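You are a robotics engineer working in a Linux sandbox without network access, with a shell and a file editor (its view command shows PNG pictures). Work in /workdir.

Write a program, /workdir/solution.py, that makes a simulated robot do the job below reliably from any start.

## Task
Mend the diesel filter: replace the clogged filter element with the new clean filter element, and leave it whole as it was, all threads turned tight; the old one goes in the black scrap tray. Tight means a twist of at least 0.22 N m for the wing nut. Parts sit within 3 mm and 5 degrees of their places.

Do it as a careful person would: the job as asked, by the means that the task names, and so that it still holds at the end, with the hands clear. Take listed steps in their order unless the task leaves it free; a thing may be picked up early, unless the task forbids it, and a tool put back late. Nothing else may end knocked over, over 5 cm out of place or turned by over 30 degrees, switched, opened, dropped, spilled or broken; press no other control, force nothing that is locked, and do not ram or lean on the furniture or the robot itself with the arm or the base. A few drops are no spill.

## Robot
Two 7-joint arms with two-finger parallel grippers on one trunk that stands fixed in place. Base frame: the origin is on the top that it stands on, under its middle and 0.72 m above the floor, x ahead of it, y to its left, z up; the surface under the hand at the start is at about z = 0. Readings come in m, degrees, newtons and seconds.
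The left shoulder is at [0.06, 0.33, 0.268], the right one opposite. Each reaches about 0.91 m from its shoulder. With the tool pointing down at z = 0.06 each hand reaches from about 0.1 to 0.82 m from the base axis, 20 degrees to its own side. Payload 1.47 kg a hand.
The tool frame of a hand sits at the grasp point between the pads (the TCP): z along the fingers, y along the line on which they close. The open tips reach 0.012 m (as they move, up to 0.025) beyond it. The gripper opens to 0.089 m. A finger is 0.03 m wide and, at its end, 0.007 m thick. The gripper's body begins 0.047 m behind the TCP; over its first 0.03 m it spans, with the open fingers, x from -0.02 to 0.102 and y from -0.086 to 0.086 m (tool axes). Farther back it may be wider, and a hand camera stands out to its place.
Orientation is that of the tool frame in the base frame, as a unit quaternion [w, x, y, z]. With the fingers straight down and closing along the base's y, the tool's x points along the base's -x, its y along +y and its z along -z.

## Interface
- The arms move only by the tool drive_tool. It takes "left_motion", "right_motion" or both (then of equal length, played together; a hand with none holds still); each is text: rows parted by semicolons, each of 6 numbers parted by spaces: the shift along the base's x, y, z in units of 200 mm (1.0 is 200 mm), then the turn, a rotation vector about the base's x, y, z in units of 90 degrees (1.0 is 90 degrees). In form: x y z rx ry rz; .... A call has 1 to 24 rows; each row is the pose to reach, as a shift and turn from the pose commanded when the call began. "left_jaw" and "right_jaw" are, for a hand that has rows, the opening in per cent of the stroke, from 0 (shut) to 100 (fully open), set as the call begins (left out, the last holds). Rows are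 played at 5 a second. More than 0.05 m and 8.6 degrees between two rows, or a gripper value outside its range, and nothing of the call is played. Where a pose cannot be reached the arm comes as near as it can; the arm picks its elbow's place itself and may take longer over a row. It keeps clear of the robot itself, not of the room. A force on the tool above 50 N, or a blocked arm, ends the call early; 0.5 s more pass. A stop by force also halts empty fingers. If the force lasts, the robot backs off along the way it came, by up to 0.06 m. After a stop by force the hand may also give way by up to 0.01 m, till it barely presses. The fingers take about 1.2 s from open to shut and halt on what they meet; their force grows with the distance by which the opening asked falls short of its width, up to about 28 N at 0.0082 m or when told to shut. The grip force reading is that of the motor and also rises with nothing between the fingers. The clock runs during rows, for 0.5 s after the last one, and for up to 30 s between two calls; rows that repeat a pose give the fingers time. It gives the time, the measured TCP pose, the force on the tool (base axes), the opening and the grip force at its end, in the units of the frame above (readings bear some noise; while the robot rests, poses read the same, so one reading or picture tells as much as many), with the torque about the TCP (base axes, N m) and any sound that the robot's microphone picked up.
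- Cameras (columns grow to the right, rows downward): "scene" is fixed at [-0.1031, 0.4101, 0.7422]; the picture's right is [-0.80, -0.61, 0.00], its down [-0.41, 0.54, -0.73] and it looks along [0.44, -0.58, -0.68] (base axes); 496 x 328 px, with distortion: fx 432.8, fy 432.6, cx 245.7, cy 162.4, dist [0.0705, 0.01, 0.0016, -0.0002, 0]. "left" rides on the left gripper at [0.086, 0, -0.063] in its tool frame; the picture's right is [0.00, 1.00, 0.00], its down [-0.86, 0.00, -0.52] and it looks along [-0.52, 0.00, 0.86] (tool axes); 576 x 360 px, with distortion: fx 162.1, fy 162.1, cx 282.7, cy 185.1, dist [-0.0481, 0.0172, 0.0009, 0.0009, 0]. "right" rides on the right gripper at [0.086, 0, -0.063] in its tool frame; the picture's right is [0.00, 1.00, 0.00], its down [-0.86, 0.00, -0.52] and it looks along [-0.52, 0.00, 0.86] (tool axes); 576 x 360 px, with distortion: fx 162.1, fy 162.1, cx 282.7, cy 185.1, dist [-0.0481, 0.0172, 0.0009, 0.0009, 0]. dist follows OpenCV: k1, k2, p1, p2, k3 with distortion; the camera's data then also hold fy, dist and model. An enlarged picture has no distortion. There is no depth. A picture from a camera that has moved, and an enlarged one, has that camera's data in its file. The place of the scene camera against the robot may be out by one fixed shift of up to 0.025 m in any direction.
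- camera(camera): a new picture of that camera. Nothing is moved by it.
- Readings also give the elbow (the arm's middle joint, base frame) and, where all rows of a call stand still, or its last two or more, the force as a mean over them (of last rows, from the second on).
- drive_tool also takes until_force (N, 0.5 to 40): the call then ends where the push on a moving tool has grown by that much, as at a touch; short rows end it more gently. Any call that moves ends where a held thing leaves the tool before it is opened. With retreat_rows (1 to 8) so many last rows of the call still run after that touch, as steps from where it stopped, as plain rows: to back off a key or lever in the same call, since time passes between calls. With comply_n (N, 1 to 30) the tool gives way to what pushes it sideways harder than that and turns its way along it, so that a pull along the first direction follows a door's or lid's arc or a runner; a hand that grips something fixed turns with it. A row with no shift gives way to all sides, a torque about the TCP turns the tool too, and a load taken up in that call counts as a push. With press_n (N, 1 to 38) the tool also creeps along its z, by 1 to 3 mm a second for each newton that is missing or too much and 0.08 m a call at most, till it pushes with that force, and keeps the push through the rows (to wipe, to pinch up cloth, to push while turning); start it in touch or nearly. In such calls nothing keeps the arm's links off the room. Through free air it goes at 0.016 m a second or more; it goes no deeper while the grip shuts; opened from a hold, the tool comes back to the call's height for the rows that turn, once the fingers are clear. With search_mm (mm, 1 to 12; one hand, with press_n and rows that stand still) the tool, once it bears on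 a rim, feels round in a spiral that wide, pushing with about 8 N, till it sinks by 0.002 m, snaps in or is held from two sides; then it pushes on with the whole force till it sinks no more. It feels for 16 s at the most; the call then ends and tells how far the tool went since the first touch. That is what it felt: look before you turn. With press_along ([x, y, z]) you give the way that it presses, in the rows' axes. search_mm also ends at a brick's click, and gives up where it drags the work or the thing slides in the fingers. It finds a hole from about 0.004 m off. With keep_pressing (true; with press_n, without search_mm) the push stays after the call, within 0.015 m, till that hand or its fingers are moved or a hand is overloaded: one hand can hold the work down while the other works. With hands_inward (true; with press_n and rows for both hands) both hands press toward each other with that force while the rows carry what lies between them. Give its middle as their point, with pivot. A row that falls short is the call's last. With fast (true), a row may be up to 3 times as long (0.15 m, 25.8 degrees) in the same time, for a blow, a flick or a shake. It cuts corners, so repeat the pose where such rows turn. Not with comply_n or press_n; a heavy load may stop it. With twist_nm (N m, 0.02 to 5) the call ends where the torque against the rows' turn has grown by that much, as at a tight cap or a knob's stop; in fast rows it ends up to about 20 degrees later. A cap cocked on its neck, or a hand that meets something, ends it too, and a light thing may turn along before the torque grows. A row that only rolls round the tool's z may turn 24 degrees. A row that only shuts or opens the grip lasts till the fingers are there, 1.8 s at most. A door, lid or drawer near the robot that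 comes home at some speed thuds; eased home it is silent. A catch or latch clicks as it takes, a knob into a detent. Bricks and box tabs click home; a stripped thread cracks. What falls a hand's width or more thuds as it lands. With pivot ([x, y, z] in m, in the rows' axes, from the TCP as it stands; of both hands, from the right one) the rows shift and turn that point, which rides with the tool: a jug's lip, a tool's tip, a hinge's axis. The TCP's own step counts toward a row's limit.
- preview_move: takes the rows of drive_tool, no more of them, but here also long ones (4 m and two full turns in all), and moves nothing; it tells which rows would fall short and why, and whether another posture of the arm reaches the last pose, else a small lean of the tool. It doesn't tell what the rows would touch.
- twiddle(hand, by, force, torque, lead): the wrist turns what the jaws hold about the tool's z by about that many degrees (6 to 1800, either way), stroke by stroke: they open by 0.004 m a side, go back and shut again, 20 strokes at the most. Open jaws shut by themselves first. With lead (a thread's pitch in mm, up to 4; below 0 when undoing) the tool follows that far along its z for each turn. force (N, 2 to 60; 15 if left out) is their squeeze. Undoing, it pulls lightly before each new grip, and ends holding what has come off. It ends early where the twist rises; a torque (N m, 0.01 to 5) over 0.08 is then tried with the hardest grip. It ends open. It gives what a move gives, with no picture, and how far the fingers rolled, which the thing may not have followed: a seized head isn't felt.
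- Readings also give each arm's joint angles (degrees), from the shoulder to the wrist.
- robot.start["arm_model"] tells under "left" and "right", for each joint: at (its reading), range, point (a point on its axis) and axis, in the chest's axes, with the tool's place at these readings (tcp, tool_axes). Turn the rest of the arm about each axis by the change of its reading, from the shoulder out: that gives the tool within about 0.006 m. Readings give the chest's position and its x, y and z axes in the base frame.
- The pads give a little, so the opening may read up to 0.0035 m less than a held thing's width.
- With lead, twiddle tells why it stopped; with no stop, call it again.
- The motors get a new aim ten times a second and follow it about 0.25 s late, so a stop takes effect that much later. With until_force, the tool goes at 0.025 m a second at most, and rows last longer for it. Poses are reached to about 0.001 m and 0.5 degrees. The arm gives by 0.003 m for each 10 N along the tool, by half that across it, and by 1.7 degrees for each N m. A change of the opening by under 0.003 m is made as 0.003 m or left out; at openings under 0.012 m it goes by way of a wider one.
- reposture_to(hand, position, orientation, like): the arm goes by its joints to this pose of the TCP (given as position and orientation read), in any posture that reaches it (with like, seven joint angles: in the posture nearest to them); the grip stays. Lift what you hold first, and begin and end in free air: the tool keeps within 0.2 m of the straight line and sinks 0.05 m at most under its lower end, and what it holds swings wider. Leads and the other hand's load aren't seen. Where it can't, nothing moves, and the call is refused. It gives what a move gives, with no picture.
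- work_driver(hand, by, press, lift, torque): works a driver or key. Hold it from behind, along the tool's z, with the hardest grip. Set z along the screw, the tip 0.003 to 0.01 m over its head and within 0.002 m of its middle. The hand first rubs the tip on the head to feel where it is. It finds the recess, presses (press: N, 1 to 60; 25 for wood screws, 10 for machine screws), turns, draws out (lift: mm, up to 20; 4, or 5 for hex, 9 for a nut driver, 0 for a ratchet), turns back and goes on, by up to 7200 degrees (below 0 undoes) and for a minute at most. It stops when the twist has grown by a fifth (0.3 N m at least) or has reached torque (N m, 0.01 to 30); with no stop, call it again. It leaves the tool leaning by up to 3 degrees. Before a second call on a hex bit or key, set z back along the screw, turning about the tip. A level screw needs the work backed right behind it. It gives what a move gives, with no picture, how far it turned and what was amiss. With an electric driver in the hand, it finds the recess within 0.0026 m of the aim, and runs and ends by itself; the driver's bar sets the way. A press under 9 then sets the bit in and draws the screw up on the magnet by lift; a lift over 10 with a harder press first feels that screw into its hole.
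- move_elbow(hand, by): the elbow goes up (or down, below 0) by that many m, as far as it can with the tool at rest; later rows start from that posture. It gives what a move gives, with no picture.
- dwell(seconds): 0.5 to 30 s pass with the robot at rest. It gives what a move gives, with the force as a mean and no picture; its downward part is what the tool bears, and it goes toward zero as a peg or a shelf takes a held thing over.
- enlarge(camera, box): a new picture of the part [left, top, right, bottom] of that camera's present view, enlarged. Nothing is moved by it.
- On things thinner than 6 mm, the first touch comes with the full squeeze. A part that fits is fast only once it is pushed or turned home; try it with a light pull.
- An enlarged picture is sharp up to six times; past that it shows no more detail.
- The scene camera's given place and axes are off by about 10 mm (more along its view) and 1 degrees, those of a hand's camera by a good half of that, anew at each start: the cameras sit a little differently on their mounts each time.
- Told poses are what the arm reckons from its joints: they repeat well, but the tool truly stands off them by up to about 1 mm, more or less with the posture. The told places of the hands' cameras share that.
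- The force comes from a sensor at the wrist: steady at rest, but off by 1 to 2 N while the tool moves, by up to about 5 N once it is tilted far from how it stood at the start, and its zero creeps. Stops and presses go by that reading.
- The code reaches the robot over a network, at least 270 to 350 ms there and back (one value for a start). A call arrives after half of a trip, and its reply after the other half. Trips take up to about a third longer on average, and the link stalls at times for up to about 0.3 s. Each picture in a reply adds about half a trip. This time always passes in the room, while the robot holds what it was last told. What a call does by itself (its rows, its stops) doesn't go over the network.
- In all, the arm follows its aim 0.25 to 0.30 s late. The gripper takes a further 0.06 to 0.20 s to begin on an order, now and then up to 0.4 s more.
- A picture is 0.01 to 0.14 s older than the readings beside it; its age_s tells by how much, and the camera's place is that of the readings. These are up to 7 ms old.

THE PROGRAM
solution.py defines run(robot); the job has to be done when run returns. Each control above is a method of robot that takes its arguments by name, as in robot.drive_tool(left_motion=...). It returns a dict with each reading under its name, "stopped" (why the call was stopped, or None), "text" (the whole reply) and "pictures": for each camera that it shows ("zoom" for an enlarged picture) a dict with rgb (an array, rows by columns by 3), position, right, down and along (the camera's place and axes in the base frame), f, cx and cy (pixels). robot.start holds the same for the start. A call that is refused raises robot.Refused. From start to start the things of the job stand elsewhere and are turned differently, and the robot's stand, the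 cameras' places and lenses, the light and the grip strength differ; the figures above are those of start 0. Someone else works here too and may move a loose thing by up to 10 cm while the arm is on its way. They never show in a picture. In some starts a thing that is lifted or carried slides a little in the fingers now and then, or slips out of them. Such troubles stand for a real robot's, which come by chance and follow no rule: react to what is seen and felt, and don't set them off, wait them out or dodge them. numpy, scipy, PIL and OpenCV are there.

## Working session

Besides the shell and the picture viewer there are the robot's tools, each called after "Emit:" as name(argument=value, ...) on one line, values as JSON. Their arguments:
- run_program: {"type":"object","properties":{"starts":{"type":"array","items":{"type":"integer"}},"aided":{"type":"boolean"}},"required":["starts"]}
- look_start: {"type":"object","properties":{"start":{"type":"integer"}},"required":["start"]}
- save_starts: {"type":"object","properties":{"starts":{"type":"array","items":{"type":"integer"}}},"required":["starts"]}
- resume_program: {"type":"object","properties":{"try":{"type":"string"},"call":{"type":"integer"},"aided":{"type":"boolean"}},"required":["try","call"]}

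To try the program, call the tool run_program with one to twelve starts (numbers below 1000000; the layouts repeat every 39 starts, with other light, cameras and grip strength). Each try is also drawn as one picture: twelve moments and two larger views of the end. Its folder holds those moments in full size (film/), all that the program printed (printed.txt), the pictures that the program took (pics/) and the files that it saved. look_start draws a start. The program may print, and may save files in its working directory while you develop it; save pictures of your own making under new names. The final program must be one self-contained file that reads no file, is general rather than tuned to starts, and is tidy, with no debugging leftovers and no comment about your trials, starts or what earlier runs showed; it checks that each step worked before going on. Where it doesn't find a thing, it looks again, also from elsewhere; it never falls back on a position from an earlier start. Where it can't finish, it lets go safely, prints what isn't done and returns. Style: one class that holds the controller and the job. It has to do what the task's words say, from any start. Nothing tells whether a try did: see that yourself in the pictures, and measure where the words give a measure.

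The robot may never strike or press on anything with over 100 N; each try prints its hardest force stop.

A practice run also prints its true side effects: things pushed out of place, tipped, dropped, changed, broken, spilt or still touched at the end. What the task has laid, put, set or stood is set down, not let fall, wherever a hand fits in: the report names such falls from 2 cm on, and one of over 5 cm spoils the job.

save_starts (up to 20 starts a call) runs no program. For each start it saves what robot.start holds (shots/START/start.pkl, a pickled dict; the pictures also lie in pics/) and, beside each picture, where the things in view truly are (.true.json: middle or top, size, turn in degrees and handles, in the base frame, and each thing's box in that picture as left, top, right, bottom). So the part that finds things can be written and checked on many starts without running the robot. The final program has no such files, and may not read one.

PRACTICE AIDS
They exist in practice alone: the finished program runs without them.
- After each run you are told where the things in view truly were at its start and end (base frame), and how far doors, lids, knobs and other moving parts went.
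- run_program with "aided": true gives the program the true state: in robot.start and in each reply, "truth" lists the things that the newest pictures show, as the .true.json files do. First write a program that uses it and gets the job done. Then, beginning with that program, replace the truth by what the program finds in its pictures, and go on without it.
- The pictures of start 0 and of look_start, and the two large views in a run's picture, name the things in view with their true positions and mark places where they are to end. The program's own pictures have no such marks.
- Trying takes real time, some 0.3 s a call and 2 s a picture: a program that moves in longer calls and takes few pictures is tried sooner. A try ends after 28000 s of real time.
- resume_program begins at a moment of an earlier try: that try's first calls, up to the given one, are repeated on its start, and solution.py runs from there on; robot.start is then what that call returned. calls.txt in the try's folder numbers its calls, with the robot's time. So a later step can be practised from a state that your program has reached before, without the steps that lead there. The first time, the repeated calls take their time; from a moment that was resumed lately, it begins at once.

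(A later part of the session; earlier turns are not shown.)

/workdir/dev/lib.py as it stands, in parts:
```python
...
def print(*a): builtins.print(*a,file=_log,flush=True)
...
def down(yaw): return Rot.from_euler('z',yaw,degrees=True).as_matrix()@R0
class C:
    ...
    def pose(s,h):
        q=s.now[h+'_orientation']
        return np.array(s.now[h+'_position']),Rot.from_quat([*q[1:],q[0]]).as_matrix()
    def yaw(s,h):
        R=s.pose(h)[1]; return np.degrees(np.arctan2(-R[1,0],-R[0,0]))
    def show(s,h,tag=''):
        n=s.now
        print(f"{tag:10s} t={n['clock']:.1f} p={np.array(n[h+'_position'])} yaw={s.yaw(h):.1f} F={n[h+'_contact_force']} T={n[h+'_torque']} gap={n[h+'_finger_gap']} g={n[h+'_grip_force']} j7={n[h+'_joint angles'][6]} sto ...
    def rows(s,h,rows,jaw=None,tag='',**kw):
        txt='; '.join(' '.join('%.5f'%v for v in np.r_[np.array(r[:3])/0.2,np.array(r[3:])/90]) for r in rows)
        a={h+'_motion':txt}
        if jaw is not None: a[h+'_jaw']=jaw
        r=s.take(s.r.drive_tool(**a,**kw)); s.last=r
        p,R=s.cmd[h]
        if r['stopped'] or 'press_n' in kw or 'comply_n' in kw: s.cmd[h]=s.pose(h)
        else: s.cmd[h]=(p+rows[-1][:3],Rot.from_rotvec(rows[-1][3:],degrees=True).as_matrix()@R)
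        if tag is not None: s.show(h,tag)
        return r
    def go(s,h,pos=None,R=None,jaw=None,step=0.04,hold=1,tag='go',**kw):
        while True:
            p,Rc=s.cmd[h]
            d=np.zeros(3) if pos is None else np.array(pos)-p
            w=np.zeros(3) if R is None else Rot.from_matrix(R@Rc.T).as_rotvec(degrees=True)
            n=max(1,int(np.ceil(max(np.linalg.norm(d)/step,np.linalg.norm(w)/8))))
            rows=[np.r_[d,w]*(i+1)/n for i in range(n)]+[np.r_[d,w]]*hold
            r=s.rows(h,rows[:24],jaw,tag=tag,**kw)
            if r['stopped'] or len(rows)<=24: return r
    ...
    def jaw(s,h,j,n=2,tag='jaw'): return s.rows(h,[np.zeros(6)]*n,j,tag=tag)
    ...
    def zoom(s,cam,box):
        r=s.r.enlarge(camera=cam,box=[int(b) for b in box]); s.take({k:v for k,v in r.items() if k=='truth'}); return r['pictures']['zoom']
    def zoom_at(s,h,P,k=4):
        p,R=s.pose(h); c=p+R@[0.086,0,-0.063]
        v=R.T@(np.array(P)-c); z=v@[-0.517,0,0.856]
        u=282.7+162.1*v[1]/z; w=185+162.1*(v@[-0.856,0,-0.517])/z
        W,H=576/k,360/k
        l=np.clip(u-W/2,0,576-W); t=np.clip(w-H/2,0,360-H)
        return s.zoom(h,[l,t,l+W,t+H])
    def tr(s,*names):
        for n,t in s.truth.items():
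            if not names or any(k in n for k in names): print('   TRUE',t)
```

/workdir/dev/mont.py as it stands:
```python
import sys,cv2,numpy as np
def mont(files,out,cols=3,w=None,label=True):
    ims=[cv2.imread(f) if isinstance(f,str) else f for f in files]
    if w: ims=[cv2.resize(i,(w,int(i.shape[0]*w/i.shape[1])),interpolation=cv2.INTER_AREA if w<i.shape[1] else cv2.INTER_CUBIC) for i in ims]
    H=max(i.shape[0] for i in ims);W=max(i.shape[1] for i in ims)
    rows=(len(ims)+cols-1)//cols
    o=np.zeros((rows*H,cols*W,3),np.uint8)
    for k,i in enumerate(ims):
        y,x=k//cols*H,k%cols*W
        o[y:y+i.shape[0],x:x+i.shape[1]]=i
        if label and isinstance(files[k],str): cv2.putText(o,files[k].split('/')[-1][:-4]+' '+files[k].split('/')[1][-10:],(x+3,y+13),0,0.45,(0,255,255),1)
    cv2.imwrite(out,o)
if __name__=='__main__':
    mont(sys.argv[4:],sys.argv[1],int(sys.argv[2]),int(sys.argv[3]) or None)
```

```bash
cd /workdir; d=$(ls -d runs/* | tail -1); ls $d; cut -c1-150 $d/log.txt | sed 's/stop=None \[\]//'; python3 dev/mont.py dev/m.png 3 400 $(ls $d/pics/*.png | grep -v 000_ | tail -6); tail -2 $d/calls.txt
```

```text
calls.txt
film
film.png
log.txt
pics
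printed.txt
solution.py
go         t=1.9 p=[0.3497 0.3504 0.3995] yaw=0.1 F=[0.2, -0.1, -0.1] T=[0.01, 0.02, 0.0] gap=0.0888 g=0.0 j7=-147.7 
go         t=5.7 p=[0.1967 0.0009 0.2199] yaw=-107.0 F=[0.0, -0.2, 0.3] T=[0.03, -0.02, 0.01] gap=0.058 g=0.1 j7=-11.1 
go         t=9.0 p=[0.1968 0.0015 0.1617] yaw=-106.8 F=[0.0, 0.1, 0.3] T=[-0.01, -0.01, 0.01] gap=0.058 g=0.2 j7=-10.6 
jaw        t=11.2 p=[0.1965 0.0017 0.1619] yaw=-106.8 F=[-1.8, 0.5, 0.2] T=[-0.02, -0.02, 0.14] gap=0.0179 g=28.0 j7=-10.6 
brk        t=12.3 p=[0.1966 0.0018 0.1619] yaw=-104.3 F=[-0.6, 0.1, 0.2] T=[0.03, -0.03, -0.12] gap=0.0179 g=28.3 j7=-13.2 
brk        t=13.3 p=[0.1966 0.0017 0.1619] yaw=-101.2 F=[-0.3, 0.1, 0.4] T=[0.01, 0.0, -0.1] gap=0.0179 g=27.6 j7=-16.3 
brk        t=14.3 p=[0.1966 0.0017 0.1619] yaw=-98.3 F=[-0.2, -0.1, 0.6] T=[0.01, -0.06, -0.06] gap=0.0177 g=28.1 j7=-19.0 
brk        t=15.3 p=[0.1967 0.0017 0.1619] yaw=-95.2 F=[0.5, -0.1, 0.3] T=[-0.01, -0.03, -0.03] gap=0.0177 g=28.3 j7=-22.0 
brk        t=16.3 p=[0.1967 0.0016 0.1619] yaw=-92.3 F=[0.2, 0.1, 0.4] T=[-0.02, 0.04, -0.01] gap=0.0173 g=27.8 j7=-24.9 
brk        t=17.3 p=[0.1967 0.0016 0.1619] yaw=-89.0 F=[-0.2, 0.0, 0.3] T=[-0.01, -0.08, 0.04] gap=0.0173 g=27.8 j7=-28.0 
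brk        t=18.4 p=[0.1968 0.0016 0.1619] yaw=-86.2 F=[0.0, 0.1, 0.3] T=[-0.01, -0.03, -0.04] gap=0.0168 g=27.8 j7=-30.7 
brk        t=19.4 p=[0.1968 0.0017 0.1619] yaw=-83.5 F=[0.1, 0.4, 0.1] T=[-0.02, -0.03, -0.13] gap=0.0168 g=28.2 j7=-33.1 
brk        t=20.4 p=[0.1968 0.0017 0.1619] yaw=-80.5 F=[-0.3, 0.0, 0.2] T=[0.12, -0.03, 0.02] gap=0.0168 g=28.4 j7=-36.1 
brk        t=21.4 p=[0.1968 0.0017 0.1619] yaw=-77.2 F=[-0.1, -0.2, 0.7] T=[-0.08, -0.13, -0.03] gap=0.0168 g=28.2 j7=-39.2 
brk        t=22.4 p=[0.1968 0.0018 0.1619] yaw=-74.3 F=[0.3, -0.2, 0.4] T=[0.03, -0.02, -0.02] gap=0.0168 g=28.2 j7=-42.1 
brk        t=23.4 p=[0.1969 0.0018 0.1619] yaw=-71.4 F=[-0.1, -0.1, 0.5] T=[0.0, -0.05, -0.02] gap=0.0168 g=27.5 j7=-44.9 
roll       t=25.4 p=[0.1972 0.0025 0.1624] yaw=51.3 F=[0.6, 4.2, 0.0] T=[0.0, -0.05, -0.04] gap=0.0168 g=27.5 j7=-163.4 
st0        t=34.5 p=[0.1967 0.0025 0.1628] yaw=51.2 F=[-1.3, 2.7, 0.3] T=[-0.04, -0.01, -0.02] gap=0.0168 g=27.6 j7=-163.7 
st1        t=43.1 p=[0.1966 0.0024 0.1631] yaw=50.9 F=[-0.3, 0.0, 0.4] T=[0.06, 0.01, 0.06] gap=0.0168 g=28.4 j7=-163.4 
st2        t=51.6 p=[0.1966 0.0025 0.1635] yaw=50.9 F=[-0.1, -0.1, 0.0] T=[0.0, -0.02, 0.05] gap=0.0168 g=27.8 j7=-163.4 
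st3        t=60.3 p=[0.1967 0.0022 0.1644] yaw=50.9 F=[-0.1, 0.2, 0.3] T=[0.0, -0.01, 0.03] gap=0.0168 g=27.9 j7=-163.4 
st4        t=68.7 p=[0.1969 0.0024 0.1652] yaw=50.9 F=[0.0, 0.1, 0.2] T=[0.0, 0.02, -0.01] gap=0.0168 g=28.1 j7=-163.3 
st5        t=77.1 p=[0.1969 0.0023 0.1652] yaw=51.1 F=[1.9, 1.8, -0.1] T=[-0.02, -0.01, -0.03] gap=0.0168 g=27.8 j7=-163.2 
st6        t=85.5 p=[0.1972 0.0026 0.1659] yaw=51.1 F=[1.2, 4.2, 0.0] T=[0.0, -0.01, -0.03] gap=0.0168 g=28.4 j7=-163.2 
st7        t=94.4 p=[0.197  0.0024 0.1665] yaw=50.9 F=[0.1, 0.5, 0.2] T=[-0.04, 0.0, 0.04] gap=0.0168 g=27.9 j7=-163.7 
st8        t=103.2 p=[0.1966 0.0021 0.1679] yaw=50.9 F=[0.2, 0.1, 0.0] T=[-0.01, -0.01, -0.01] gap=0.0168 g=27.5 j7=-163.4 
st9        t=111.6 p=[0.1966 0.002  0.1681] yaw=50.8 F=[-0.1, 0.0, 0.2] T=[0.01, 0.01, 0.0] gap=0.0168 g=28.2 j7=-163.2 
st10       t=120.0 p=[0.1969 0.0024 0.1679] yaw=51.0 F=[-0.5, 0.1, 0.1] T=[-0.01, -0.04, 0.0] gap=0.0168 g=27.3 j7=-163.2 
pull       t=121.6 p=[0.1969 0.0024 0.168 ] yaw=51.0 F=[0.6, 1.6, -5.9] T=[0.02, 0.0, 0.01] gap=0.0168 g=28.4 j7=-163.3 
   TRUE {'name': 'wing nut', 'centre': [0.197, 0.002, 0.154], 'size': [0.046, 0.018, 0.023], 'yaw': -151.0, 'tilt': 0, 'foot_top_z': [0.142, 0.165]}
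st11       t=133.4 p=[0.1969 0.0019 0.169 ] yaw=50.9 F=[-0.1, 0.3, 0.2] T=[-0.02, -0.07, 0.01] gap=0.0168 g=27.9 j7=-163.5 
pull       t=135.1 p=[0.1971 0.002  0.1709] yaw=50.9 F=[0.2, 0.2, -0.1] T=[-0.03, 0.0, 0.01] gap=0.0168 g=28.4 j7=-163.5 
   TRUE {'name': 'wing nut', 'centre': [0.197, 0.002, 0.156], 'size': [0.046, 0.018, 0.023], 'yaw': 29.0, 'tilt': 0, 'foot_top_z': [0.145, 0.168]}
           t=137.3 p=[0.1968 0.0016 0.1816] yaw=50.9 F=[0.1, 0.2, -0.2] T=[-0.03, 0.0, -0.01] gap=0.0168 g=27.7 j7=-163.5 
   TRUE {'name': 'wing nut', 'centre': [0.197, 0.001, 0.167], 'size': [0.046, 0.018, 0.023], 'yaw': 29.0, 'tilt': 0, 'foot_top_z': [0.155, 0.178]}
47 137.3 s drive_tool
48 137.6 s enlarge
```

View /workdir/dev/m.png

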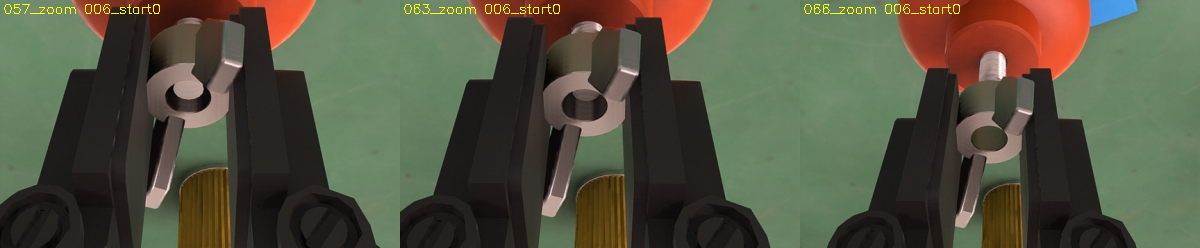

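```bash
cd /workdir; cat > dev/e1.py <<'E'
def run(robot):
    c=C(robot); h='right'
    b=np.array([0.197,0.002,0.135])
    c.go(h,[b[0],b[1],0.22]); c.jaw(h,None,3,'nutw')
    c.go(h,[0.36,-0.08,0.22],down(0))
    c.go(h,[0.36,-0.08,0.04]); c.zoom(h,[210,180,354,270])
    c.go(h,[0.36,-0.08,0.015],step=0.003,until_force=2); c.jaw(h,None,3)
    c.zoom(h,[210,180,354,270]); c.tr('nut')
    c.jaw(h,60); c.go(h,[0.36,-0.08,0.08]); c.zoom_at(h,[0.36,-0.08,0.01],5); c.tr('nut')
    c.go(h,[0.36,-0.08,0.22]); c.go(h,[b[0],b[1],0.2],down(-90)); c.zoom_at(h,b,4)
    c.go(h,[b[0],b[1],0.13],step=0.004,until_force=3)
    p=c.pose(h)[0]; c.go(h,[b[0],b[1],p[2]+0.003]); c.jaw(h,0,3); c.zoom_at(h,b,3)
    c.go(h,[b[0],b[1],p[2]+0.013],step=0.002); c.jaw(h,None,3); c.tr('lid','bowl')
    c.go(h,[b[0],b[1],p[2]+0.13],step=0.015); c.jaw(h,None,3); c.tr('lid','bowl')
    c.zoom('scene',[190,130,320,290])
    c.go(h,[0.36,0.04,p[2]+0.13]); c.go(h,[0.36,0.04,p[2]-0.03]); 
    c.go(h,[0.36,0.04,p[2]-0.06],step=0.003,until_force=3); c.jaw(h,None,3)
    c.jaw(h,70); c.go(h,[0.36,0.04,0.22]); c.go(h,[b[0],b[1],0.2]); c.zoom_at(h,[b[0],b[1],0.1],3)
    c.zoom('scene',[210,190,300,280])
    c.go(h,[b[0],b[1]+0.1,0.17]); c.zoom_at(h,[b[0],b[1],0.09],2.5)
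    c.tr()
E
cat dev/lib.py dev/e1.py > solution.py
```

```text
(no output)
```

Emit:
resume_program(try="006_start0", call=47, aided=true)

```text
start 0: the program ran to its end; ended at 190 s after 34 calls; force stops 0; side effects: none; picture: runs/007_start0/film.png
truly, at the start (base frame, m): filter bowl middle [0.197, 0.002, 0.076], turned -107.0 degrees; clean filter element middle [0.344, 0.205, 0.038], turned 158.0 degrees; filter lid middle [0.197, 0.002, 0.091], turned -107.0 degrees; wing nut middle [0.197, 0.002, 0.147], turned -107.0 degrees; scrap top [0.273, -0.27, 0.004], turned -109.0 degrees; leaflet middle [0.632, -0.092, 0.133], turned -88.0 degrees; black scrap tray middle [0.273, -0.27, 0.02], turned -109.0 degrees
truly, at the end (base frame, m): filter bowl middle [0.197, 0.002, 0.076], turned -107.0 degrees; clean filter element middle [0.344, 0.205, 0.038], turned 158.0 degrees; brass clamp cup middle [0.197, 0.002, 0.105], turned -107.0 degrees; filter lid middle [0.36, 0.041, 0.045], turned -107.0 degrees; wing nut middle [0.36, -0.08, 0.012], turned -22.0 degrees; clogged filter element middle [0.197, 0.002, 0.06], turned -107.0 degrees; scrap top [0.273, -0.27, 0.004], turned -109.0 degrees; black scrap tray middle [0.273, -0.27, 0.02], turned -109.0 degrees
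```

```bash
cd /workdir; cat > dev/last.sh <<'E'
d=$(ls -d runs/* | tail -1); cut -c1-${1:-170} $d/log.txt | sed 's/stop=None \[\]//'; tail -1 $d/calls.txt
E
sh dev/last.sh 190; d=$(ls -d runs/* | tail -1); python3 dev/mont.py dev/m.png 3 0 $(ls $d/pics/*.png | grep -v 000_ | tail -9)
```

```text
go         t=138.5 p=[0.197  0.0026 0.22  ] yaw=50.9 F=[0.1, 0.1, -0.3] T=[-0.01, 0.0, 0.0] gap=0.0168 g=28.3 j7=-163.5 
nutw       t=139.9 p=[0.197  0.0025 0.2198] yaw=50.9 F=[0.2, 0.0, -0.3] T=[0.0, 0.02, -0.01] gap=0.0168 g=27.5 j7=-163.5 
go         t=142.3 p=[ 0.3603 -0.0796  0.2195] yaw=-0.1 F=[-0.1, 0.0, -0.2] T=[0.0, -0.04, 0.0] gap=0.0168 g=28.0 j7=-137.7 
go         t=144.4 p=[ 0.3598 -0.08    0.0397] yaw=0.0 F=[0.1, -0.1, -0.2] T=[0.0, -0.01, 0.01] gap=0.0168 g=27.8 j7=-141.1 
go         t=146.9 p=[ 0.3602 -0.08    0.0264] yaw=-0.0 F=[-0.1, -0.1, 0.6] T=[-0.03, -0.01, 0.01] gap=0.0168 g=27.9 j7=-141.7 stop=stopped in row 7 (right hand): the force on the tool chang
jaw        t=148.3 p=[ 0.3603 -0.0799  0.0264] yaw=-0.0 F=[0.0, -0.4, 0.4] T=[0.05, 0.01, 0.01] gap=0.0168 g=28.0 j7=-141.7 
   TRUE {'name': 'wing nut', 'centre': [0.36, -0.08, 0.012], 'size': [0.046, 0.018, 0.023], 'yaw': -22.0, 'tilt': 0, 'foot_top_z': [0.0, 0.023]}
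jaw        t=150.6 p=[ 0.3603 -0.0799  0.0263] yaw=-0.0 F=[0.1, 0.1, 0.3] T=[-0.01, 0.01, 0.01] gap=0.0529 g=0.0 j7=-141.7 
go         t=152.0 p=[ 0.3602 -0.0801  0.0805] yaw=0.0 F=[0.1, 0.2, 0.1] T=[-0.03, 0.0, 0.01] gap=0.0529 g=0.0 j7=-139.8 
   TRUE {'name': 'wing nut', 'centre': [0.36, -0.08, 0.012], 'size': [0.046, 0.018, 0.023], 'yaw': -22.0, 'tilt': 0, 'foot_top_z': [0.0, 0.023]}
go         t=154.3 p=[ 0.3599 -0.0801  0.22  ] yaw=0.0 F=[0.2, 0.1, -0.2] T=[-0.01, 0.02, 0.01] gap=0.0529 g=0.1 j7=-138.3 
go         t=157.7 p=[0.197  0.0023 0.1997] yaw=-89.9 F=[0.2, 0.4, 0.0] T=[-0.05, 0.01, 0.01] gap=0.0529 g=0.1 j7=-29.6 
go         t=162.2 p=[0.1971 0.0022 0.1426] yaw=-89.8 F=[0.1, -0.7, 1.4] T=[0.0, 0.05, 0.02] gap=0.0531 g=0.3 j7=-28.7 stop=stopped in row 17 (right hand): the force on the tool changed by a
go         t=163.5 p=[0.197  0.0023 0.1455] yaw=-89.8 F=[0.1, -0.2, 0.1] T=[0.04, -0.01, 0.0] gap=0.0529 g=0.1 j7=-28.7 
jaw        t=165.7 p=[0.1969 0.0022 0.1454] yaw=-89.8 F=[-0.3, 0.2, -0.2] T=[0.02, -0.03, 0.02] gap=0.0299 g=28.3 j7=-28.7 
go         t=168.3 p=[0.1973 0.0019 0.1551] yaw=-89.8 F=[0.0, 0.0, -2.6] T=[0.01, -0.01, -0.01] gap=0.0299 g=27.8 j7=-29.0 
jaw        t=169.7 p=[0.1973 0.002  0.1552] yaw=-89.8 F=[0.2, 0.2, -2.6] T=[-0.02, 0.02, -0.01] gap=0.0299 g=27.7 j7=-29.0 
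   TRUE {'name': 'filter bowl', 'centre': [0.197, 0.002, 0.076], 'size': [0.176, 0.12, 0.152], 'yaw': -107.0, 'tilt': 0, 'foot_top_z': [0.0, 0.152]}
   TRUE {'name': 'filter lid', 'centre': [0.197, 0.002, 0.1], 'size': [0.075, 0.075, 0.089], 'yaw': -107.0, 'tilt': 0, 'foot_top_z': [0.056, 0.145]}
go         t=172.3 p=[0.1967 0.0019 0.2726] yaw=-89.8 F=[0.3, 0.0, -2.7] T=[0.01, 0.05, 0.0] gap=0.0299 g=27.9 j7=-30.3 
jaw        t=173.8 p=[0.1966 0.0018 0.2722] yaw=-89.8 F=[0.2, 0.0, -2.5] T=[0.0, 0.03, 0.0] gap=0.0299 g=28.3 j7=-30.3 
   TRUE {'name': 'filter bowl', 'centre': [0.197, 0.002, 0.076], 'size': [0.176, 0.12, 0.152], 'yaw': -107.0, 'tilt': 0, 'foot_top_z': [0.0, 0.152]}
   TRUE {'name': 'filter lid', 'centre': [0.197, 0.002, 0.217], 'size': [0.075, 0.075, 0.089], 'yaw': -107.0, 'tilt': 0, 'foot_top_z': [0.173, 0.262]}
go         t=176.2 p=[0.3603 0.04   0.272 ] yaw=-89.8 F=[0.2, -0.2, -2.3] T=[0.03, 0.03, 0.01] gap=0.0299 g=27.6 j7=-39.0 
go         t=178.0 p=[0.3594 0.0399 0.1121] yaw=-89.8 F=[0.4, 0.3, -2.4] T=[-0.04, 0.05, 0.01] gap=0.0299 g=27.7 j7=-35.9 
go         t=180.1 p=[0.36   0.0402 0.0994] yaw=-89.8 F=[0.3, 0.0, -2.5] T=[0.0, 0.05, 0.0] gap=0.0299 g=28.1 j7=-35.5 stop=stopped in row 6 (right hand): the force on the tool changed by as
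jaw        t=181.5 p=[0.3601 0.0404 0.0996] yaw=-89.8 F=[0.2, -0.1, -2.3] T=[0.02, 0.03, -0.01] gap=0.0299 g=28.1 j7=-35.5 
jaw        t=183.3 p=[0.36   0.0403 0.0995] yaw=-89.8 F=[0.3, -0.1, -0.1] T=[0.02, 0.04, 0.0] gap=0.0623 g=0.0 j7=-35.5 
go         t=185.1 p=[0.3595 0.0399 0.2202] yaw=-89.8 F=[0.0, 0.0, -0.1] T=[-0.01, -0.01, -0.01] gap=0.0623 g=0.0 j7=-38.5 
go         t=187.1 p=[0.1966 0.0016 0.1995] yaw=-89.8 F=[0.1, 0.1, -0.2] T=[-0.02, 0.0, 0.01] gap=0.0623 g=0.1 j7=-30.2 
go         t=189.7 p=[0.1969 0.102  0.1696] yaw=-89.8 F=[0.1, 0.0, 0.1] T=[0.0, 0.0, 0.0] gap=0.0623 g=0.1 j7=-16.9 
   TRUE {'name': 'filter bowl', 'centre': [0.197, 0.002, 0.076], 'size': [0.176, 0.12, 0.152], 'yaw': -107.0, 'tilt': 0, 'foot_top_z': [0.0, 0.152]}
   TRUE {'name': 'clean filter element', 'centre': [0.344, 0.205, 0.038], 'size': [0.054, 0.054, 0.075], 'yaw': 158.0, 'tilt': 0, 'foot_top_z': [0.0, 0.075]}
   TRUE {'name': 'filter lid', 'centre': [0.36, 0.041, 0.045], 'size': [0.075, 0.075, 0.089], 'yaw': -107.0, 'tilt': 0, 'foot_top_z': [0.0, 0.089]}
   TRUE {'name': 'wing nut', 'centre': [0.36, -0.08, 0.012], 'size': [0.046, 0.018, 0.023], 'yaw': -22.0, 'tilt': 0, 'foot_top_z': [0.0, 0.023]}
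   TRUE {'name': 'scrap', 'top': [0.273, -0.27, 0.004], 'size': [0.134, 0.124], 'yaw': -109.0}
   TRUE {'name': 'black scrap tray', 'centre': [0.273, -0.27, 0.02], 'size': [0.14, 0.13, 0.04], 'yaw': -109.0, 'tilt': 0, 'foot_top_z': [0.0, 0.04]}
   TRUE {'name': 'leaflet', 'centre': [0.632, -0.092, 0.133], 'size': [0.42, 0.193, 0.265], 'yaw': -88.0, 'tilt': 0, 'foot_top_z': [0.0, 0.265]}
   TRUE {'name': 'brass clamp cup', 'centre': [0.197, 0.002, 0.105], 'size': [0.04, 0.038, 0.016], 'yaw': -107.0, 'tilt': 0, 'foot_top_z': [0.097, 0.113]}
   TRUE {'name': 'clogged filter element', 'centre': [0.197, 0.002, 0.06], 'size': [0.054, 0.054, 0.075], 'yaw': -107.0, 'tilt': 0, 'foot_top_z': [0.022, 0.097]}
81 190.0 s enlarge
```

View /workdir/dev/m.png

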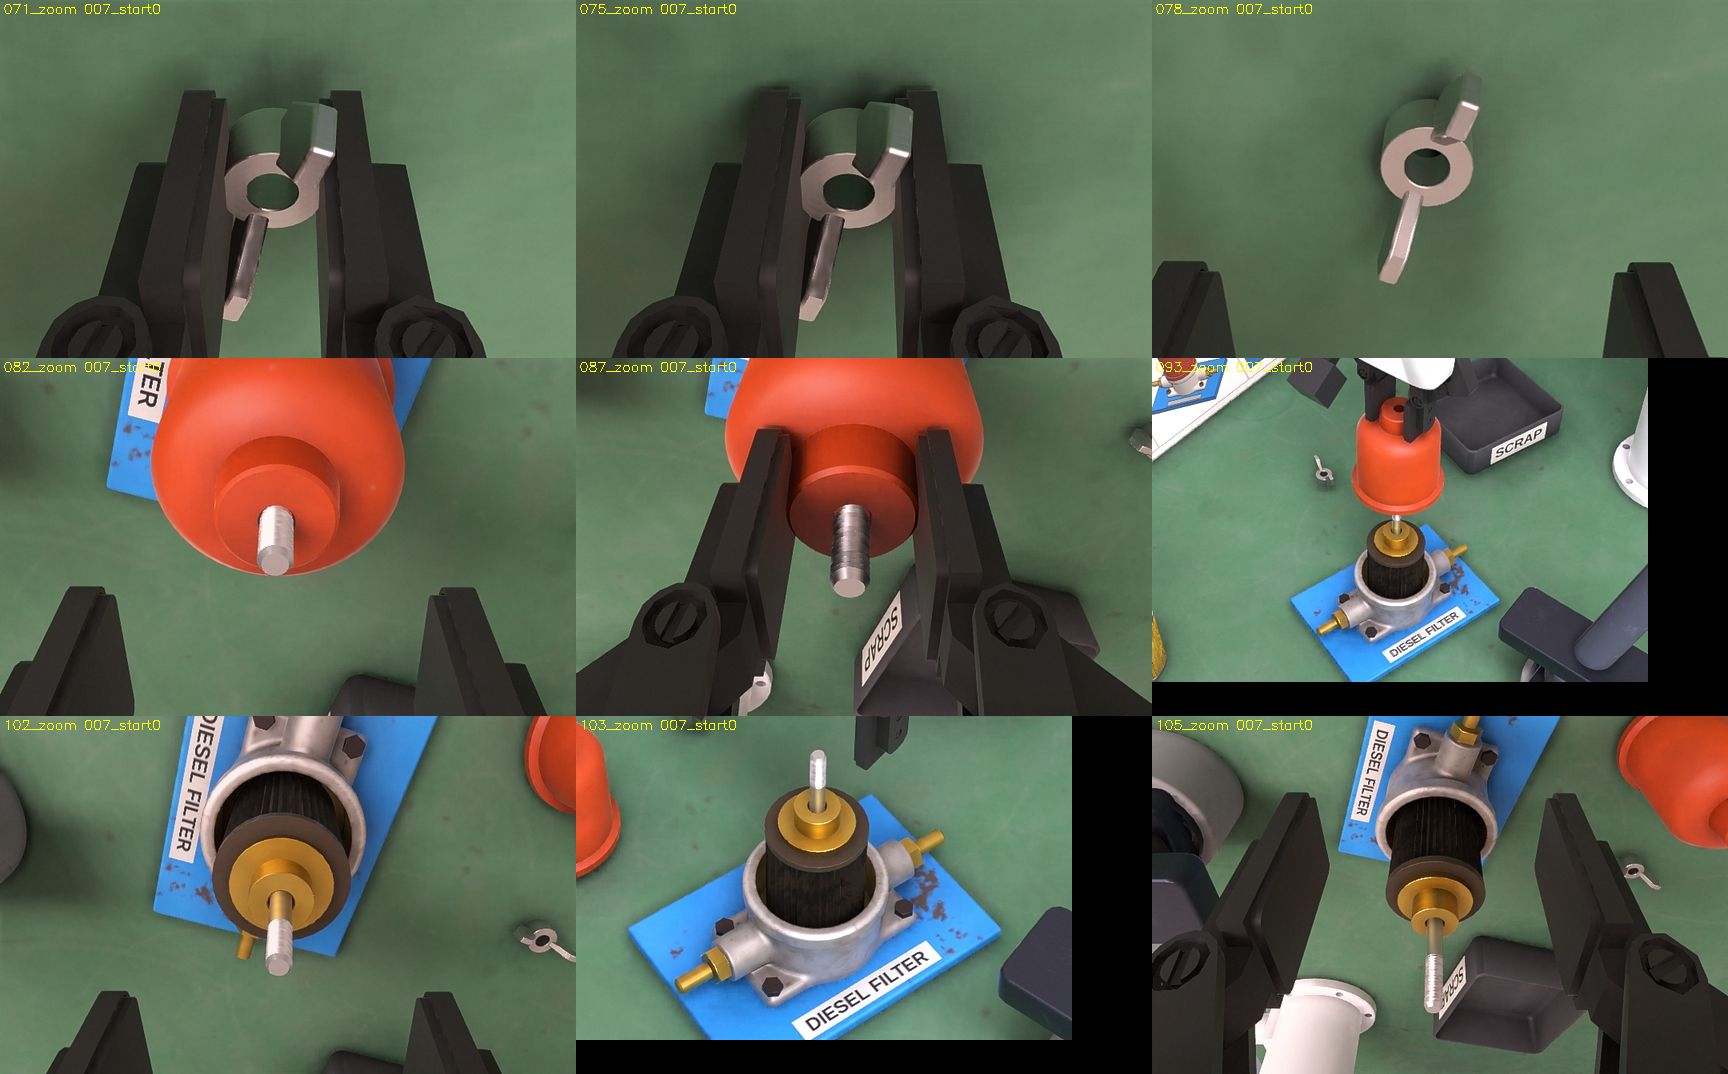

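```bash
cd /workdir; python3 - <<'E'
s=open('dev/lib.py').read()
a=s.index('        print(f"{tag:10s}'); b=s.index('    def rows(')
s=s[:a]+'''        print(f"{tag:6s} t={n['clock']:.0f} p={np.round(np.array(n[h+'_position'])*1000,1).tolist()} y={s.yaw(h):.1f} F={n[h+'_contact_force']} Tz={n[h+'_torque'][2]} gap={n[h+'_finger_gap']} g={n[h+'_grip_force']:.0f}".replace(', ',' '), (n['stopped'] or '')[:150], *[ (k,v) for k,v in s.last.items() if not k.startswith(('left','right','chest')) and k not in('text','pictures','truth','clock','stopped')])
'''+s[b:]
s=s.replace("print('   TRUE',t)","print('   TRUE',n,t.get('centre'),t['yaw'],t.get('tilt'),t.get('foot_top_z'))")
s=s.replace("hold=1,tag='go'","hold=1,tag=None")
open('dev/lib.py','w').write(s)
E
cat > dev/e1.py <<'E'
def run(robot):
    c=C(robot); h='right'
    b=np.array([0.197,0.002,0.135])
    def at(p,z,**k): return c.go(h,[p[0],p[1],z],**k)
    def touch(p,z,f=2,tag='touch'): return at(p,z,step=0.004,until_force=f,tag=tag)
    at(b,0.2,jaw=100); at(b,0.13); touch(b,0.085,tag='palm'); at(b,0.14); c.jaw(h,40)
    touch(b,0.11,tag='cup40'); p=c.pose(h)[0]; at(b,p[2]+0.005); c.jaw(h,0,3); c.zoom_at(h,[b[0],b[1],0.11],3)
    zc=c.pose(h)[0][2]
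    at(b,0.2,step=0.01); c.jaw(h,None,3,'cupw')
    P=[0.28,0.1]; at(P,0.2); at(P,zc-0.097+0.01); c.zoom(h,[210,180,354,270]);touch(P,0.01); c.jaw(h,50); at(P,0.2); c.tr('cup')
    at(b,0.2,jaw=85); at(b,0.125); touch(b,0.105); c.jaw(h,0,3); c.zoom_at(h,[b[0],b[1],0.1],2)
    at(b,0.115,step=0.002,tag='lift'); at(b,0.26,step=0.015); c.jaw(h,None,3,'elw')
    T=[0.273,-0.27]; at(T,0.26); at(T,0.1); c.zoom_at(h,[*T,0.07],2); touch(T,0.07); c.jaw(h,80); at(T,0.22); c.tr('clog')
    at(b,0.22); c.zoom_at(h,[b[0],b[1],0.09],3)
    N=[0.344,0.205]; at(N,0.2); at(N,0.083); c.jaw(h,0,3); c.zoom_at(h,[*N,0.075],2); at(N,0.25); c.jaw(h,None,3,'neww'); at(b,0.25); c.zoom_at(h,[b[0],b[1],0.16],2)
    touch(b,0.19,3); touch(b,0.14,3); touch(b,0.095,3); c.zoom_at(h,[b[0],b[1],0.1],2); c.jaw(h,80); c.tr('clean'); at(b,0.2)
    at(P,0.2,jaw=50); at(P,zc-0.097); c.jaw(h,0,3); at(P,0.2); at(b,0.2); c.zoom_at(h,[b[0],b[1],0.16],4); touch(b,0.11); c.jaw(h,50);  at(b,0.2);c.zoom_at(h,[b[0],b[1],0.11],3); c.tr('cup')
    L=[0.36,0.0405]; at(L,0.2,jaw=60); at(L,0.0995); c.jaw(h,0,3); at(L,0.27); at(b,0.27); at(b,0.19,step=0.008,until_force=4,tag='lid'); touch(b,0.135,4); c.jaw(h,60);  at(b,0.2); c.zoom_at(h,b,3); c.tr('lid')
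    W=[0.36,-0.08]; c.go(h,[*W,0.2],down(-22)); at(W,0.027); c.jaw(h,0,3); at(W,0.2); c.go(h,[b[0],b[1],0.2],down(30)); c.zoom_at(h,[b[0],b[1],0.16],4)
    touch(b,0.15); c.jaw(h,None,3); c.zoom_at(h,[b[0],b[1],0.15],4);c.tr('nut')
E
cat dev/lib.py dev/e1.py > solution.py
```

```text
(no output)
```

Emit:
resume_program(try="007_start0", call=80, aided=true)

```text
start 0: the program ran to its end; ended at 325 s after 76 calls; force stops 0; side effects: ff nut is still touched; picture: runs/008_start0/film.png
truly, at the start (base frame, m): filter bowl middle [0.197, 0.002, 0.076], turned -107.0 degrees; clean filter element middle [0.344, 0.205, 0.038], turned 158.0 degrees; filter lid middle [0.197, 0.002, 0.091], turned -107.0 degrees; wing nut middle [0.197, 0.002, 0.147], turned -107.0 degrees; scrap top [0.273, -0.27, 0.004], turned -109.0 degrees; leaflet middle [0.632, -0.092, 0.133], turned -88.0 degrees; black scrap tray middle [0.273, -0.27, 0.02], turned -109.0 degrees
truly, at the end (base frame, m): filter bowl middle [0.197, 0.002, 0.076], turned -107.0 degrees; clean filter element middle [0.197, 0.002, 0.06], turned 158.0 degrees; filter lid middle [0.197, 0.003, 0.091], turned -107.0 degrees; wing nut middle [0.197, 0.002, 0.154], turned 30.0 degrees; clogged filter element middle [0.273, -0.27, 0.042], turned -106.0 degrees; scrap top [0.273, -0.27, 0.004], turned -109.0 degrees; black scrap tray middle [0.273, -0.27, 0.02], turned -109.0 degrees; leaflet middle [0.632, -0.092, 0.133], turned -88.0 degrees
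```

```bash
cd /workdir; sh dev/last.sh 150; d=$(ls -d runs/* | tail -1); python3 dev/mont.py dev/m.png 4 400 $(ls $d/pics/*.png | grep -v 000_ | tail -13)
```

```text
palm   t=195 p=[197.4 1.6 105.4] y=-89.8 F=[-0.6 -0.9 1.1] Tz=0.01 gap=0.0883 g=0 stopped in row 9 (right hand): the force on the tool changed by as m
jaw    t=198 p=[196.3 2.0 140.5] y=-89.8 F=[-0.1 -0.3 0.0] Tz=0.0 gap=0.0352 g=0 
cup40  t=200 p=[196.4 2.7 125.5] y=-89.8 F=[0.3 0.0 0.4] Tz=0.02 gap=0.0352 g=0 stopped in row 6 (right hand): the force on the tool changed by as muc
jaw    t=204 p=[197.2 1.6 130.5] y=-89.8 F=[0.3 0.1 -0.2] Tz=0.0 gap=0.0239 g=28 
cupw   t=208 p=[197.2 1.3 200.3] y=-89.8 F=[0.2 0.0 -0.8] Tz=0.0 gap=0.0239 g=27 
touch  t=214 p=[280.4 99.8 33.2] y=-89.8 F=[0.1 -0.1 0.1] Tz=0.01 gap=0.0239 g=28 stopped in row 5 (right hand): the force on the tool changed by as m
jaw    t=215 p=[280.4 99.8 33.1] y=-89.8 F=[0.1 0.0 -0.1] Tz=0.01 gap=0.0439 g=0 
   TRUE brass clamp cup [0.28, 0.1, 0.008] -107.0 0 [0.0, 0.016]
touch  t=223 p=[196.8 1.8 105.5] y=-89.8 F=[-0.3 0.0 0.8] Tz=0.01 gap=0.0752 g=0 stopped in row 7 (right hand): the force on the tool changed by as mu
jaw    t=225 p=[196.8 1.8 105.5] y=-89.8 F=[0.2 0.0 0.7] Tz=0.0 gap=0.0524 g=28 
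lift   t=227 p=[197.4 1.8 114.6] y=-89.8 F=[0.5 0.3 -1.1] Tz=0.0 gap=0.0524 g=28 
elw    t=232 p=[197.2 2.6 260.2] y=-89.8 F=[0.2 0.0 -0.8] Tz=0.0 gap=0.0524 g=27 
touch  t=238 p=[273.4 -270.1 87.4] y=-89.8 F=[-0.3 -0.1 0.9] Tz=0.01 gap=0.0524 g=27 stopped in row 5 (right hand): the force on the tool changed by a
jaw    t=240 p=[273.4 -270.0 87.3] y=-89.8 F=[0.1 -0.2 0.2] Tz=0.0 gap=0.0708 g=0 
   TRUE clogged filter element [0.273, -0.27, 0.042] -106.0 0 [0.004, 0.079]
jaw    t=251 p=[343.9 204.9 83.3] y=-89.9 F=[0.2 -0.4 0.2] Tz=0.0 gap=0.0536 g=27 
neww   t=255 p=[343.5 204.8 250.0] y=-89.9 F=[0.3 -0.1 -0.7] Tz=0.0 gap=0.0536 g=27 
touch  t=262 p=[196.8 1.6 189.5] y=-89.9 F=[0.7 -0.2 -0.4] Tz=0.0 gap=0.0536 g=27 
touch  t=265 p=[196.2 2.0 139.7] y=-89.9 F=[0.5 -0.3 -0.3] Tz=-0.01 gap=0.0536 g=27 
touch  t=268 p=[196.7 1.6 105.5] y=-89.9 F=[-0.2 -0.7 0.8] Tz=0.0 gap=0.0536 g=28 stopped in row 11 (right hand): the force on the tool changed by as 
jaw    t=270 p=[196.7 1.7 105.5] y=-89.9 F=[0.6 -0.1 0.3] Tz=0.0 gap=0.0708 g=0 
   TRUE clean filter element [0.197, 0.001, 0.06] 158.0 0 [0.022, 0.097]
jaw    t=278 p=[280.2 99.9 33.3] y=-89.9 F=[0.5 0.2 0.3] Tz=0.0 gap=0.0239 g=28 
touch  t=284 p=[197.0 2.4 183.4] y=-89.9 F=[0.5 0.0 -0.6] Tz=0.01 gap=0.0239 g=28 stopped in row 6 (right hand): the force on the tool changed by as m
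jaw    t=286 p=[197.0 2.4 183.3] y=-89.9 F=[0.3 -0.1 0.2] Tz=0.0 gap=0.0439 g=0 
   TRUE brass clamp cup [0.196, 0.002, 0.105] -99.0 0 [0.097, 0.113]
jaw    t=294 p=[359.8 40.4 99.3] y=-89.9 F=[1.2 0.0 0.3] Tz=-0.01 gap=0.0299 g=28 
lid    t=302 p=[196.8 1.9 189.4] y=-89.9 F=[0.5 -0.3 -2.0] Tz=0.0 gap=0.0299 g=28 
touch  t=305 p=[197.2 2.3 145.1] y=-89.9 F=[0.4 -0.2 -2.2] Tz=0.0 gap=0.0299 g=28 stopped in row 13 (right hand): the force on the tool changed by as 
jaw    t=307 p=[197.2 2.3 145.1] y=-89.9 F=[0.2 -0.2 0.2] Tz=0.01 gap=0.0536 g=0 
   TRUE filter lid [0.197, 0.003, 0.091] -107.0 0 [0.046, 0.135]
jaw    t=316 p=[359.6 -80.3 27.0] y=-22.1 F=[0.4 -0.2 0.1] Tz=0.01 gap=0.0179 g=28 
touch  t=324 p=[196.9 2.1 169.4] y=30.0 F=[0.6 0.1 0.8] Tz=0.01 gap=0.0179 g=28 stopped in row 10 (right hand): the force on the tool changed by as mu
jaw    t=325 p=[196.9 2.1 169.4] y=30.0 F=[0.4 0.2 0.7] Tz=0.01 gap=0.0179 g=28 
   TRUE wing nut [0.197, 0.002, 0.154] 30.0 0 [0.143, 0.166]
156 325.2 s enlarge
```

View /workdir/dev/m.png

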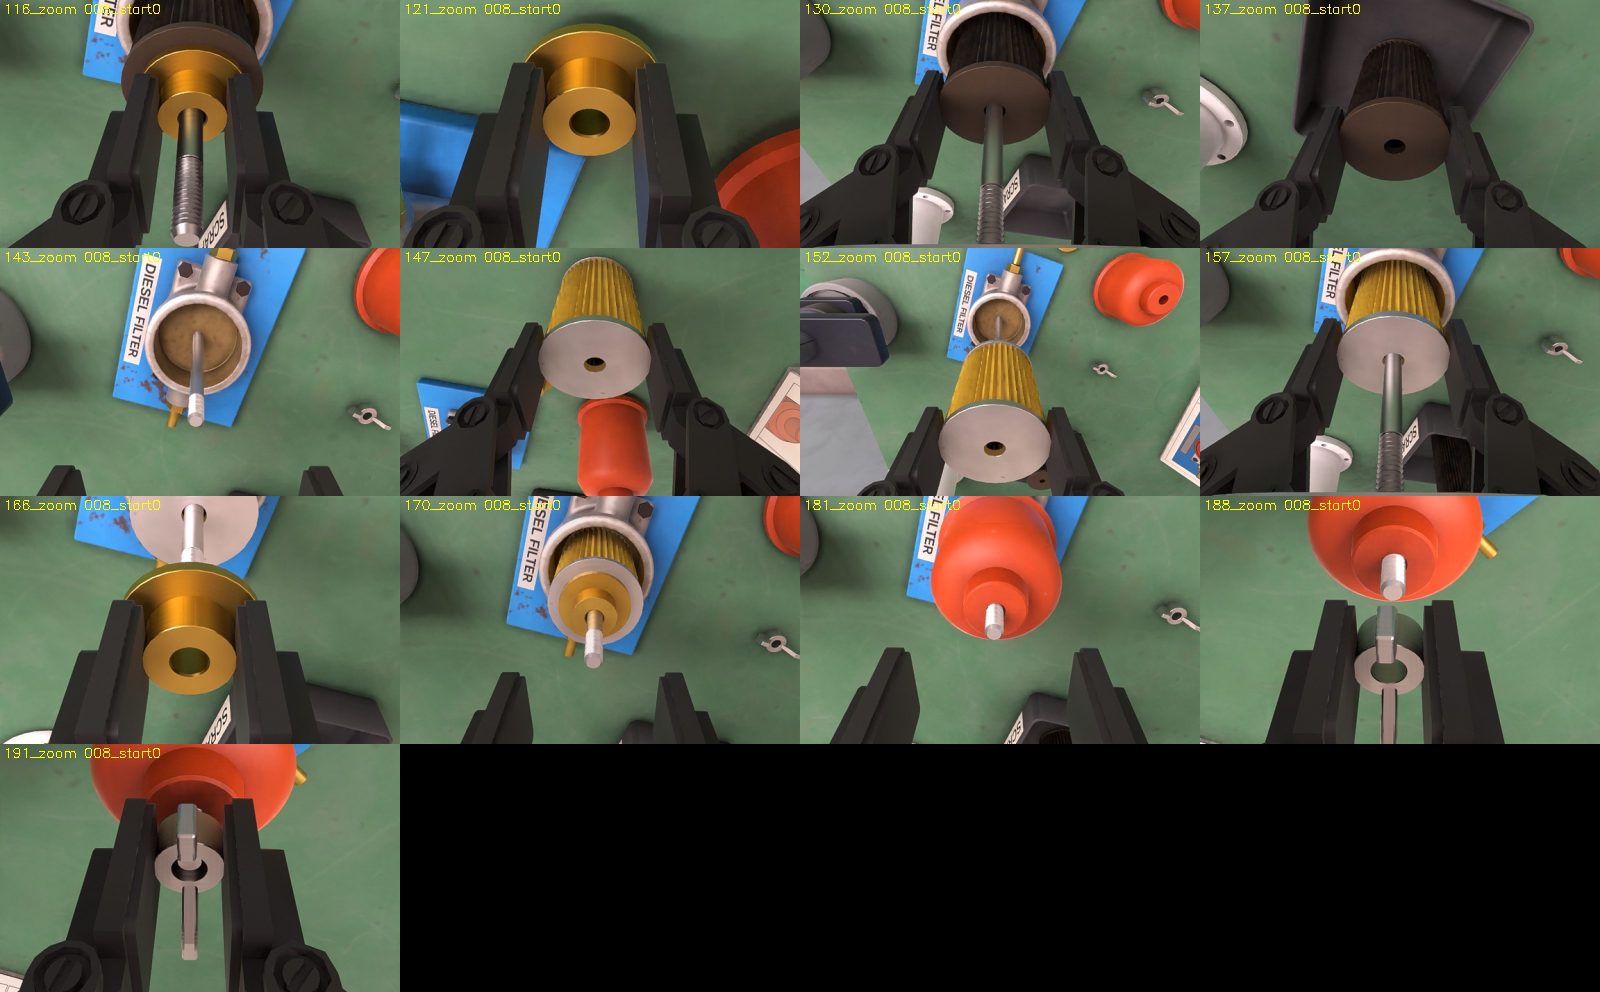

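```bash
cd /workdir; cat > dev/e1.py <<'E'
def run(robot):
    c=C(robot); h='right'
    b=np.array([0.197,0.002,0.135]); Z=np.zeros(6)
    for k in range(16):
        r=c.rows(h,[Z]*5+[np.r_[0,0,-0.000625,0,0,-180]*(i+1)/12 for i in range(12)],0,tag='st%d'%k,twist_nm=0.25)
        if k in (0,1): 
            c.rows(h,[np.r_[0,0,0.002,0,0,0]]*4,tag='pull'); c.rows(h,[np.r_[0,0,-0.002,0,0,0]]*2,tag=None)
        if k in (0,1,10,11) or r['stopped']: c.zoom_at(h,[b[0],b[1],0.15],4);c.tr('nut')
        if r['stopped']: break
        c.rows(h,[Z]*4+[np.r_[0,0,0,0,0,180]*(i+1)/8 for i in range(8)],65,tag=None)
    print(r['text'][:300])
    for k in range(14):
        c.rows(h,[np.r_[0,0,0,0,0,-3]]*5,tag='tight')
        if k%3==2: c.zoom_at(h,[b[0],b[1],0.15],4);c.tr('nut','bowl')
E
cat dev/lib.py dev/e1.py > solution.py
```

```text
(no output)
```

Emit:
resume_program(try="008_start0", call=155, aided=true)

```text
start 0: the program ran to its end; ended at 470 s after 52 calls; force stops 0; side effects: ff nut is still touched; picture: runs/009_start0/film.png
truly, at the start (base frame, m): filter bowl middle [0.197, 0.002, 0.076], turned -107.0 degrees; clean filter element middle [0.344, 0.205, 0.038], turned 158.0 degrees; filter lid middle [0.197, 0.002, 0.091], turned -107.0 degrees; wing nut middle [0.197, 0.002, 0.147], turned -107.0 degrees; scrap top [0.273, -0.27, 0.004], turned -109.0 degrees; leaflet middle [0.632, -0.092, 0.133], turned -88.0 degrees; black scrap tray middle [0.273, -0.27, 0.02], turned -109.0 degrees
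truly, at the end (base frame, m): filter bowl middle [0.196, 0.002, 0.076], turned -115.0 degrees; clean filter element middle [0.196, 0.002, 0.06], turned 150.0 degrees; brass clamp cup middle [0.196, 0.002, 0.105], turned -108.0 degrees; filter lid middle [0.197, 0.003, 0.091], turned -115.0 degrees; wing nut middle [0.196, 0.002, 0.147], turned -18.0 degrees; clogged filter element middle [0.273, -0.27, 0.042], turned -106.0 degrees; scrap top [0.273, -0.27, 0.004], turned -109.0 degrees; black scrap tray middle [0.273, -0.27, 0.02], turned -109.0 degrees; leaflet middle [0.632, -0.092, 0.133], turned -88.0 degrees
```

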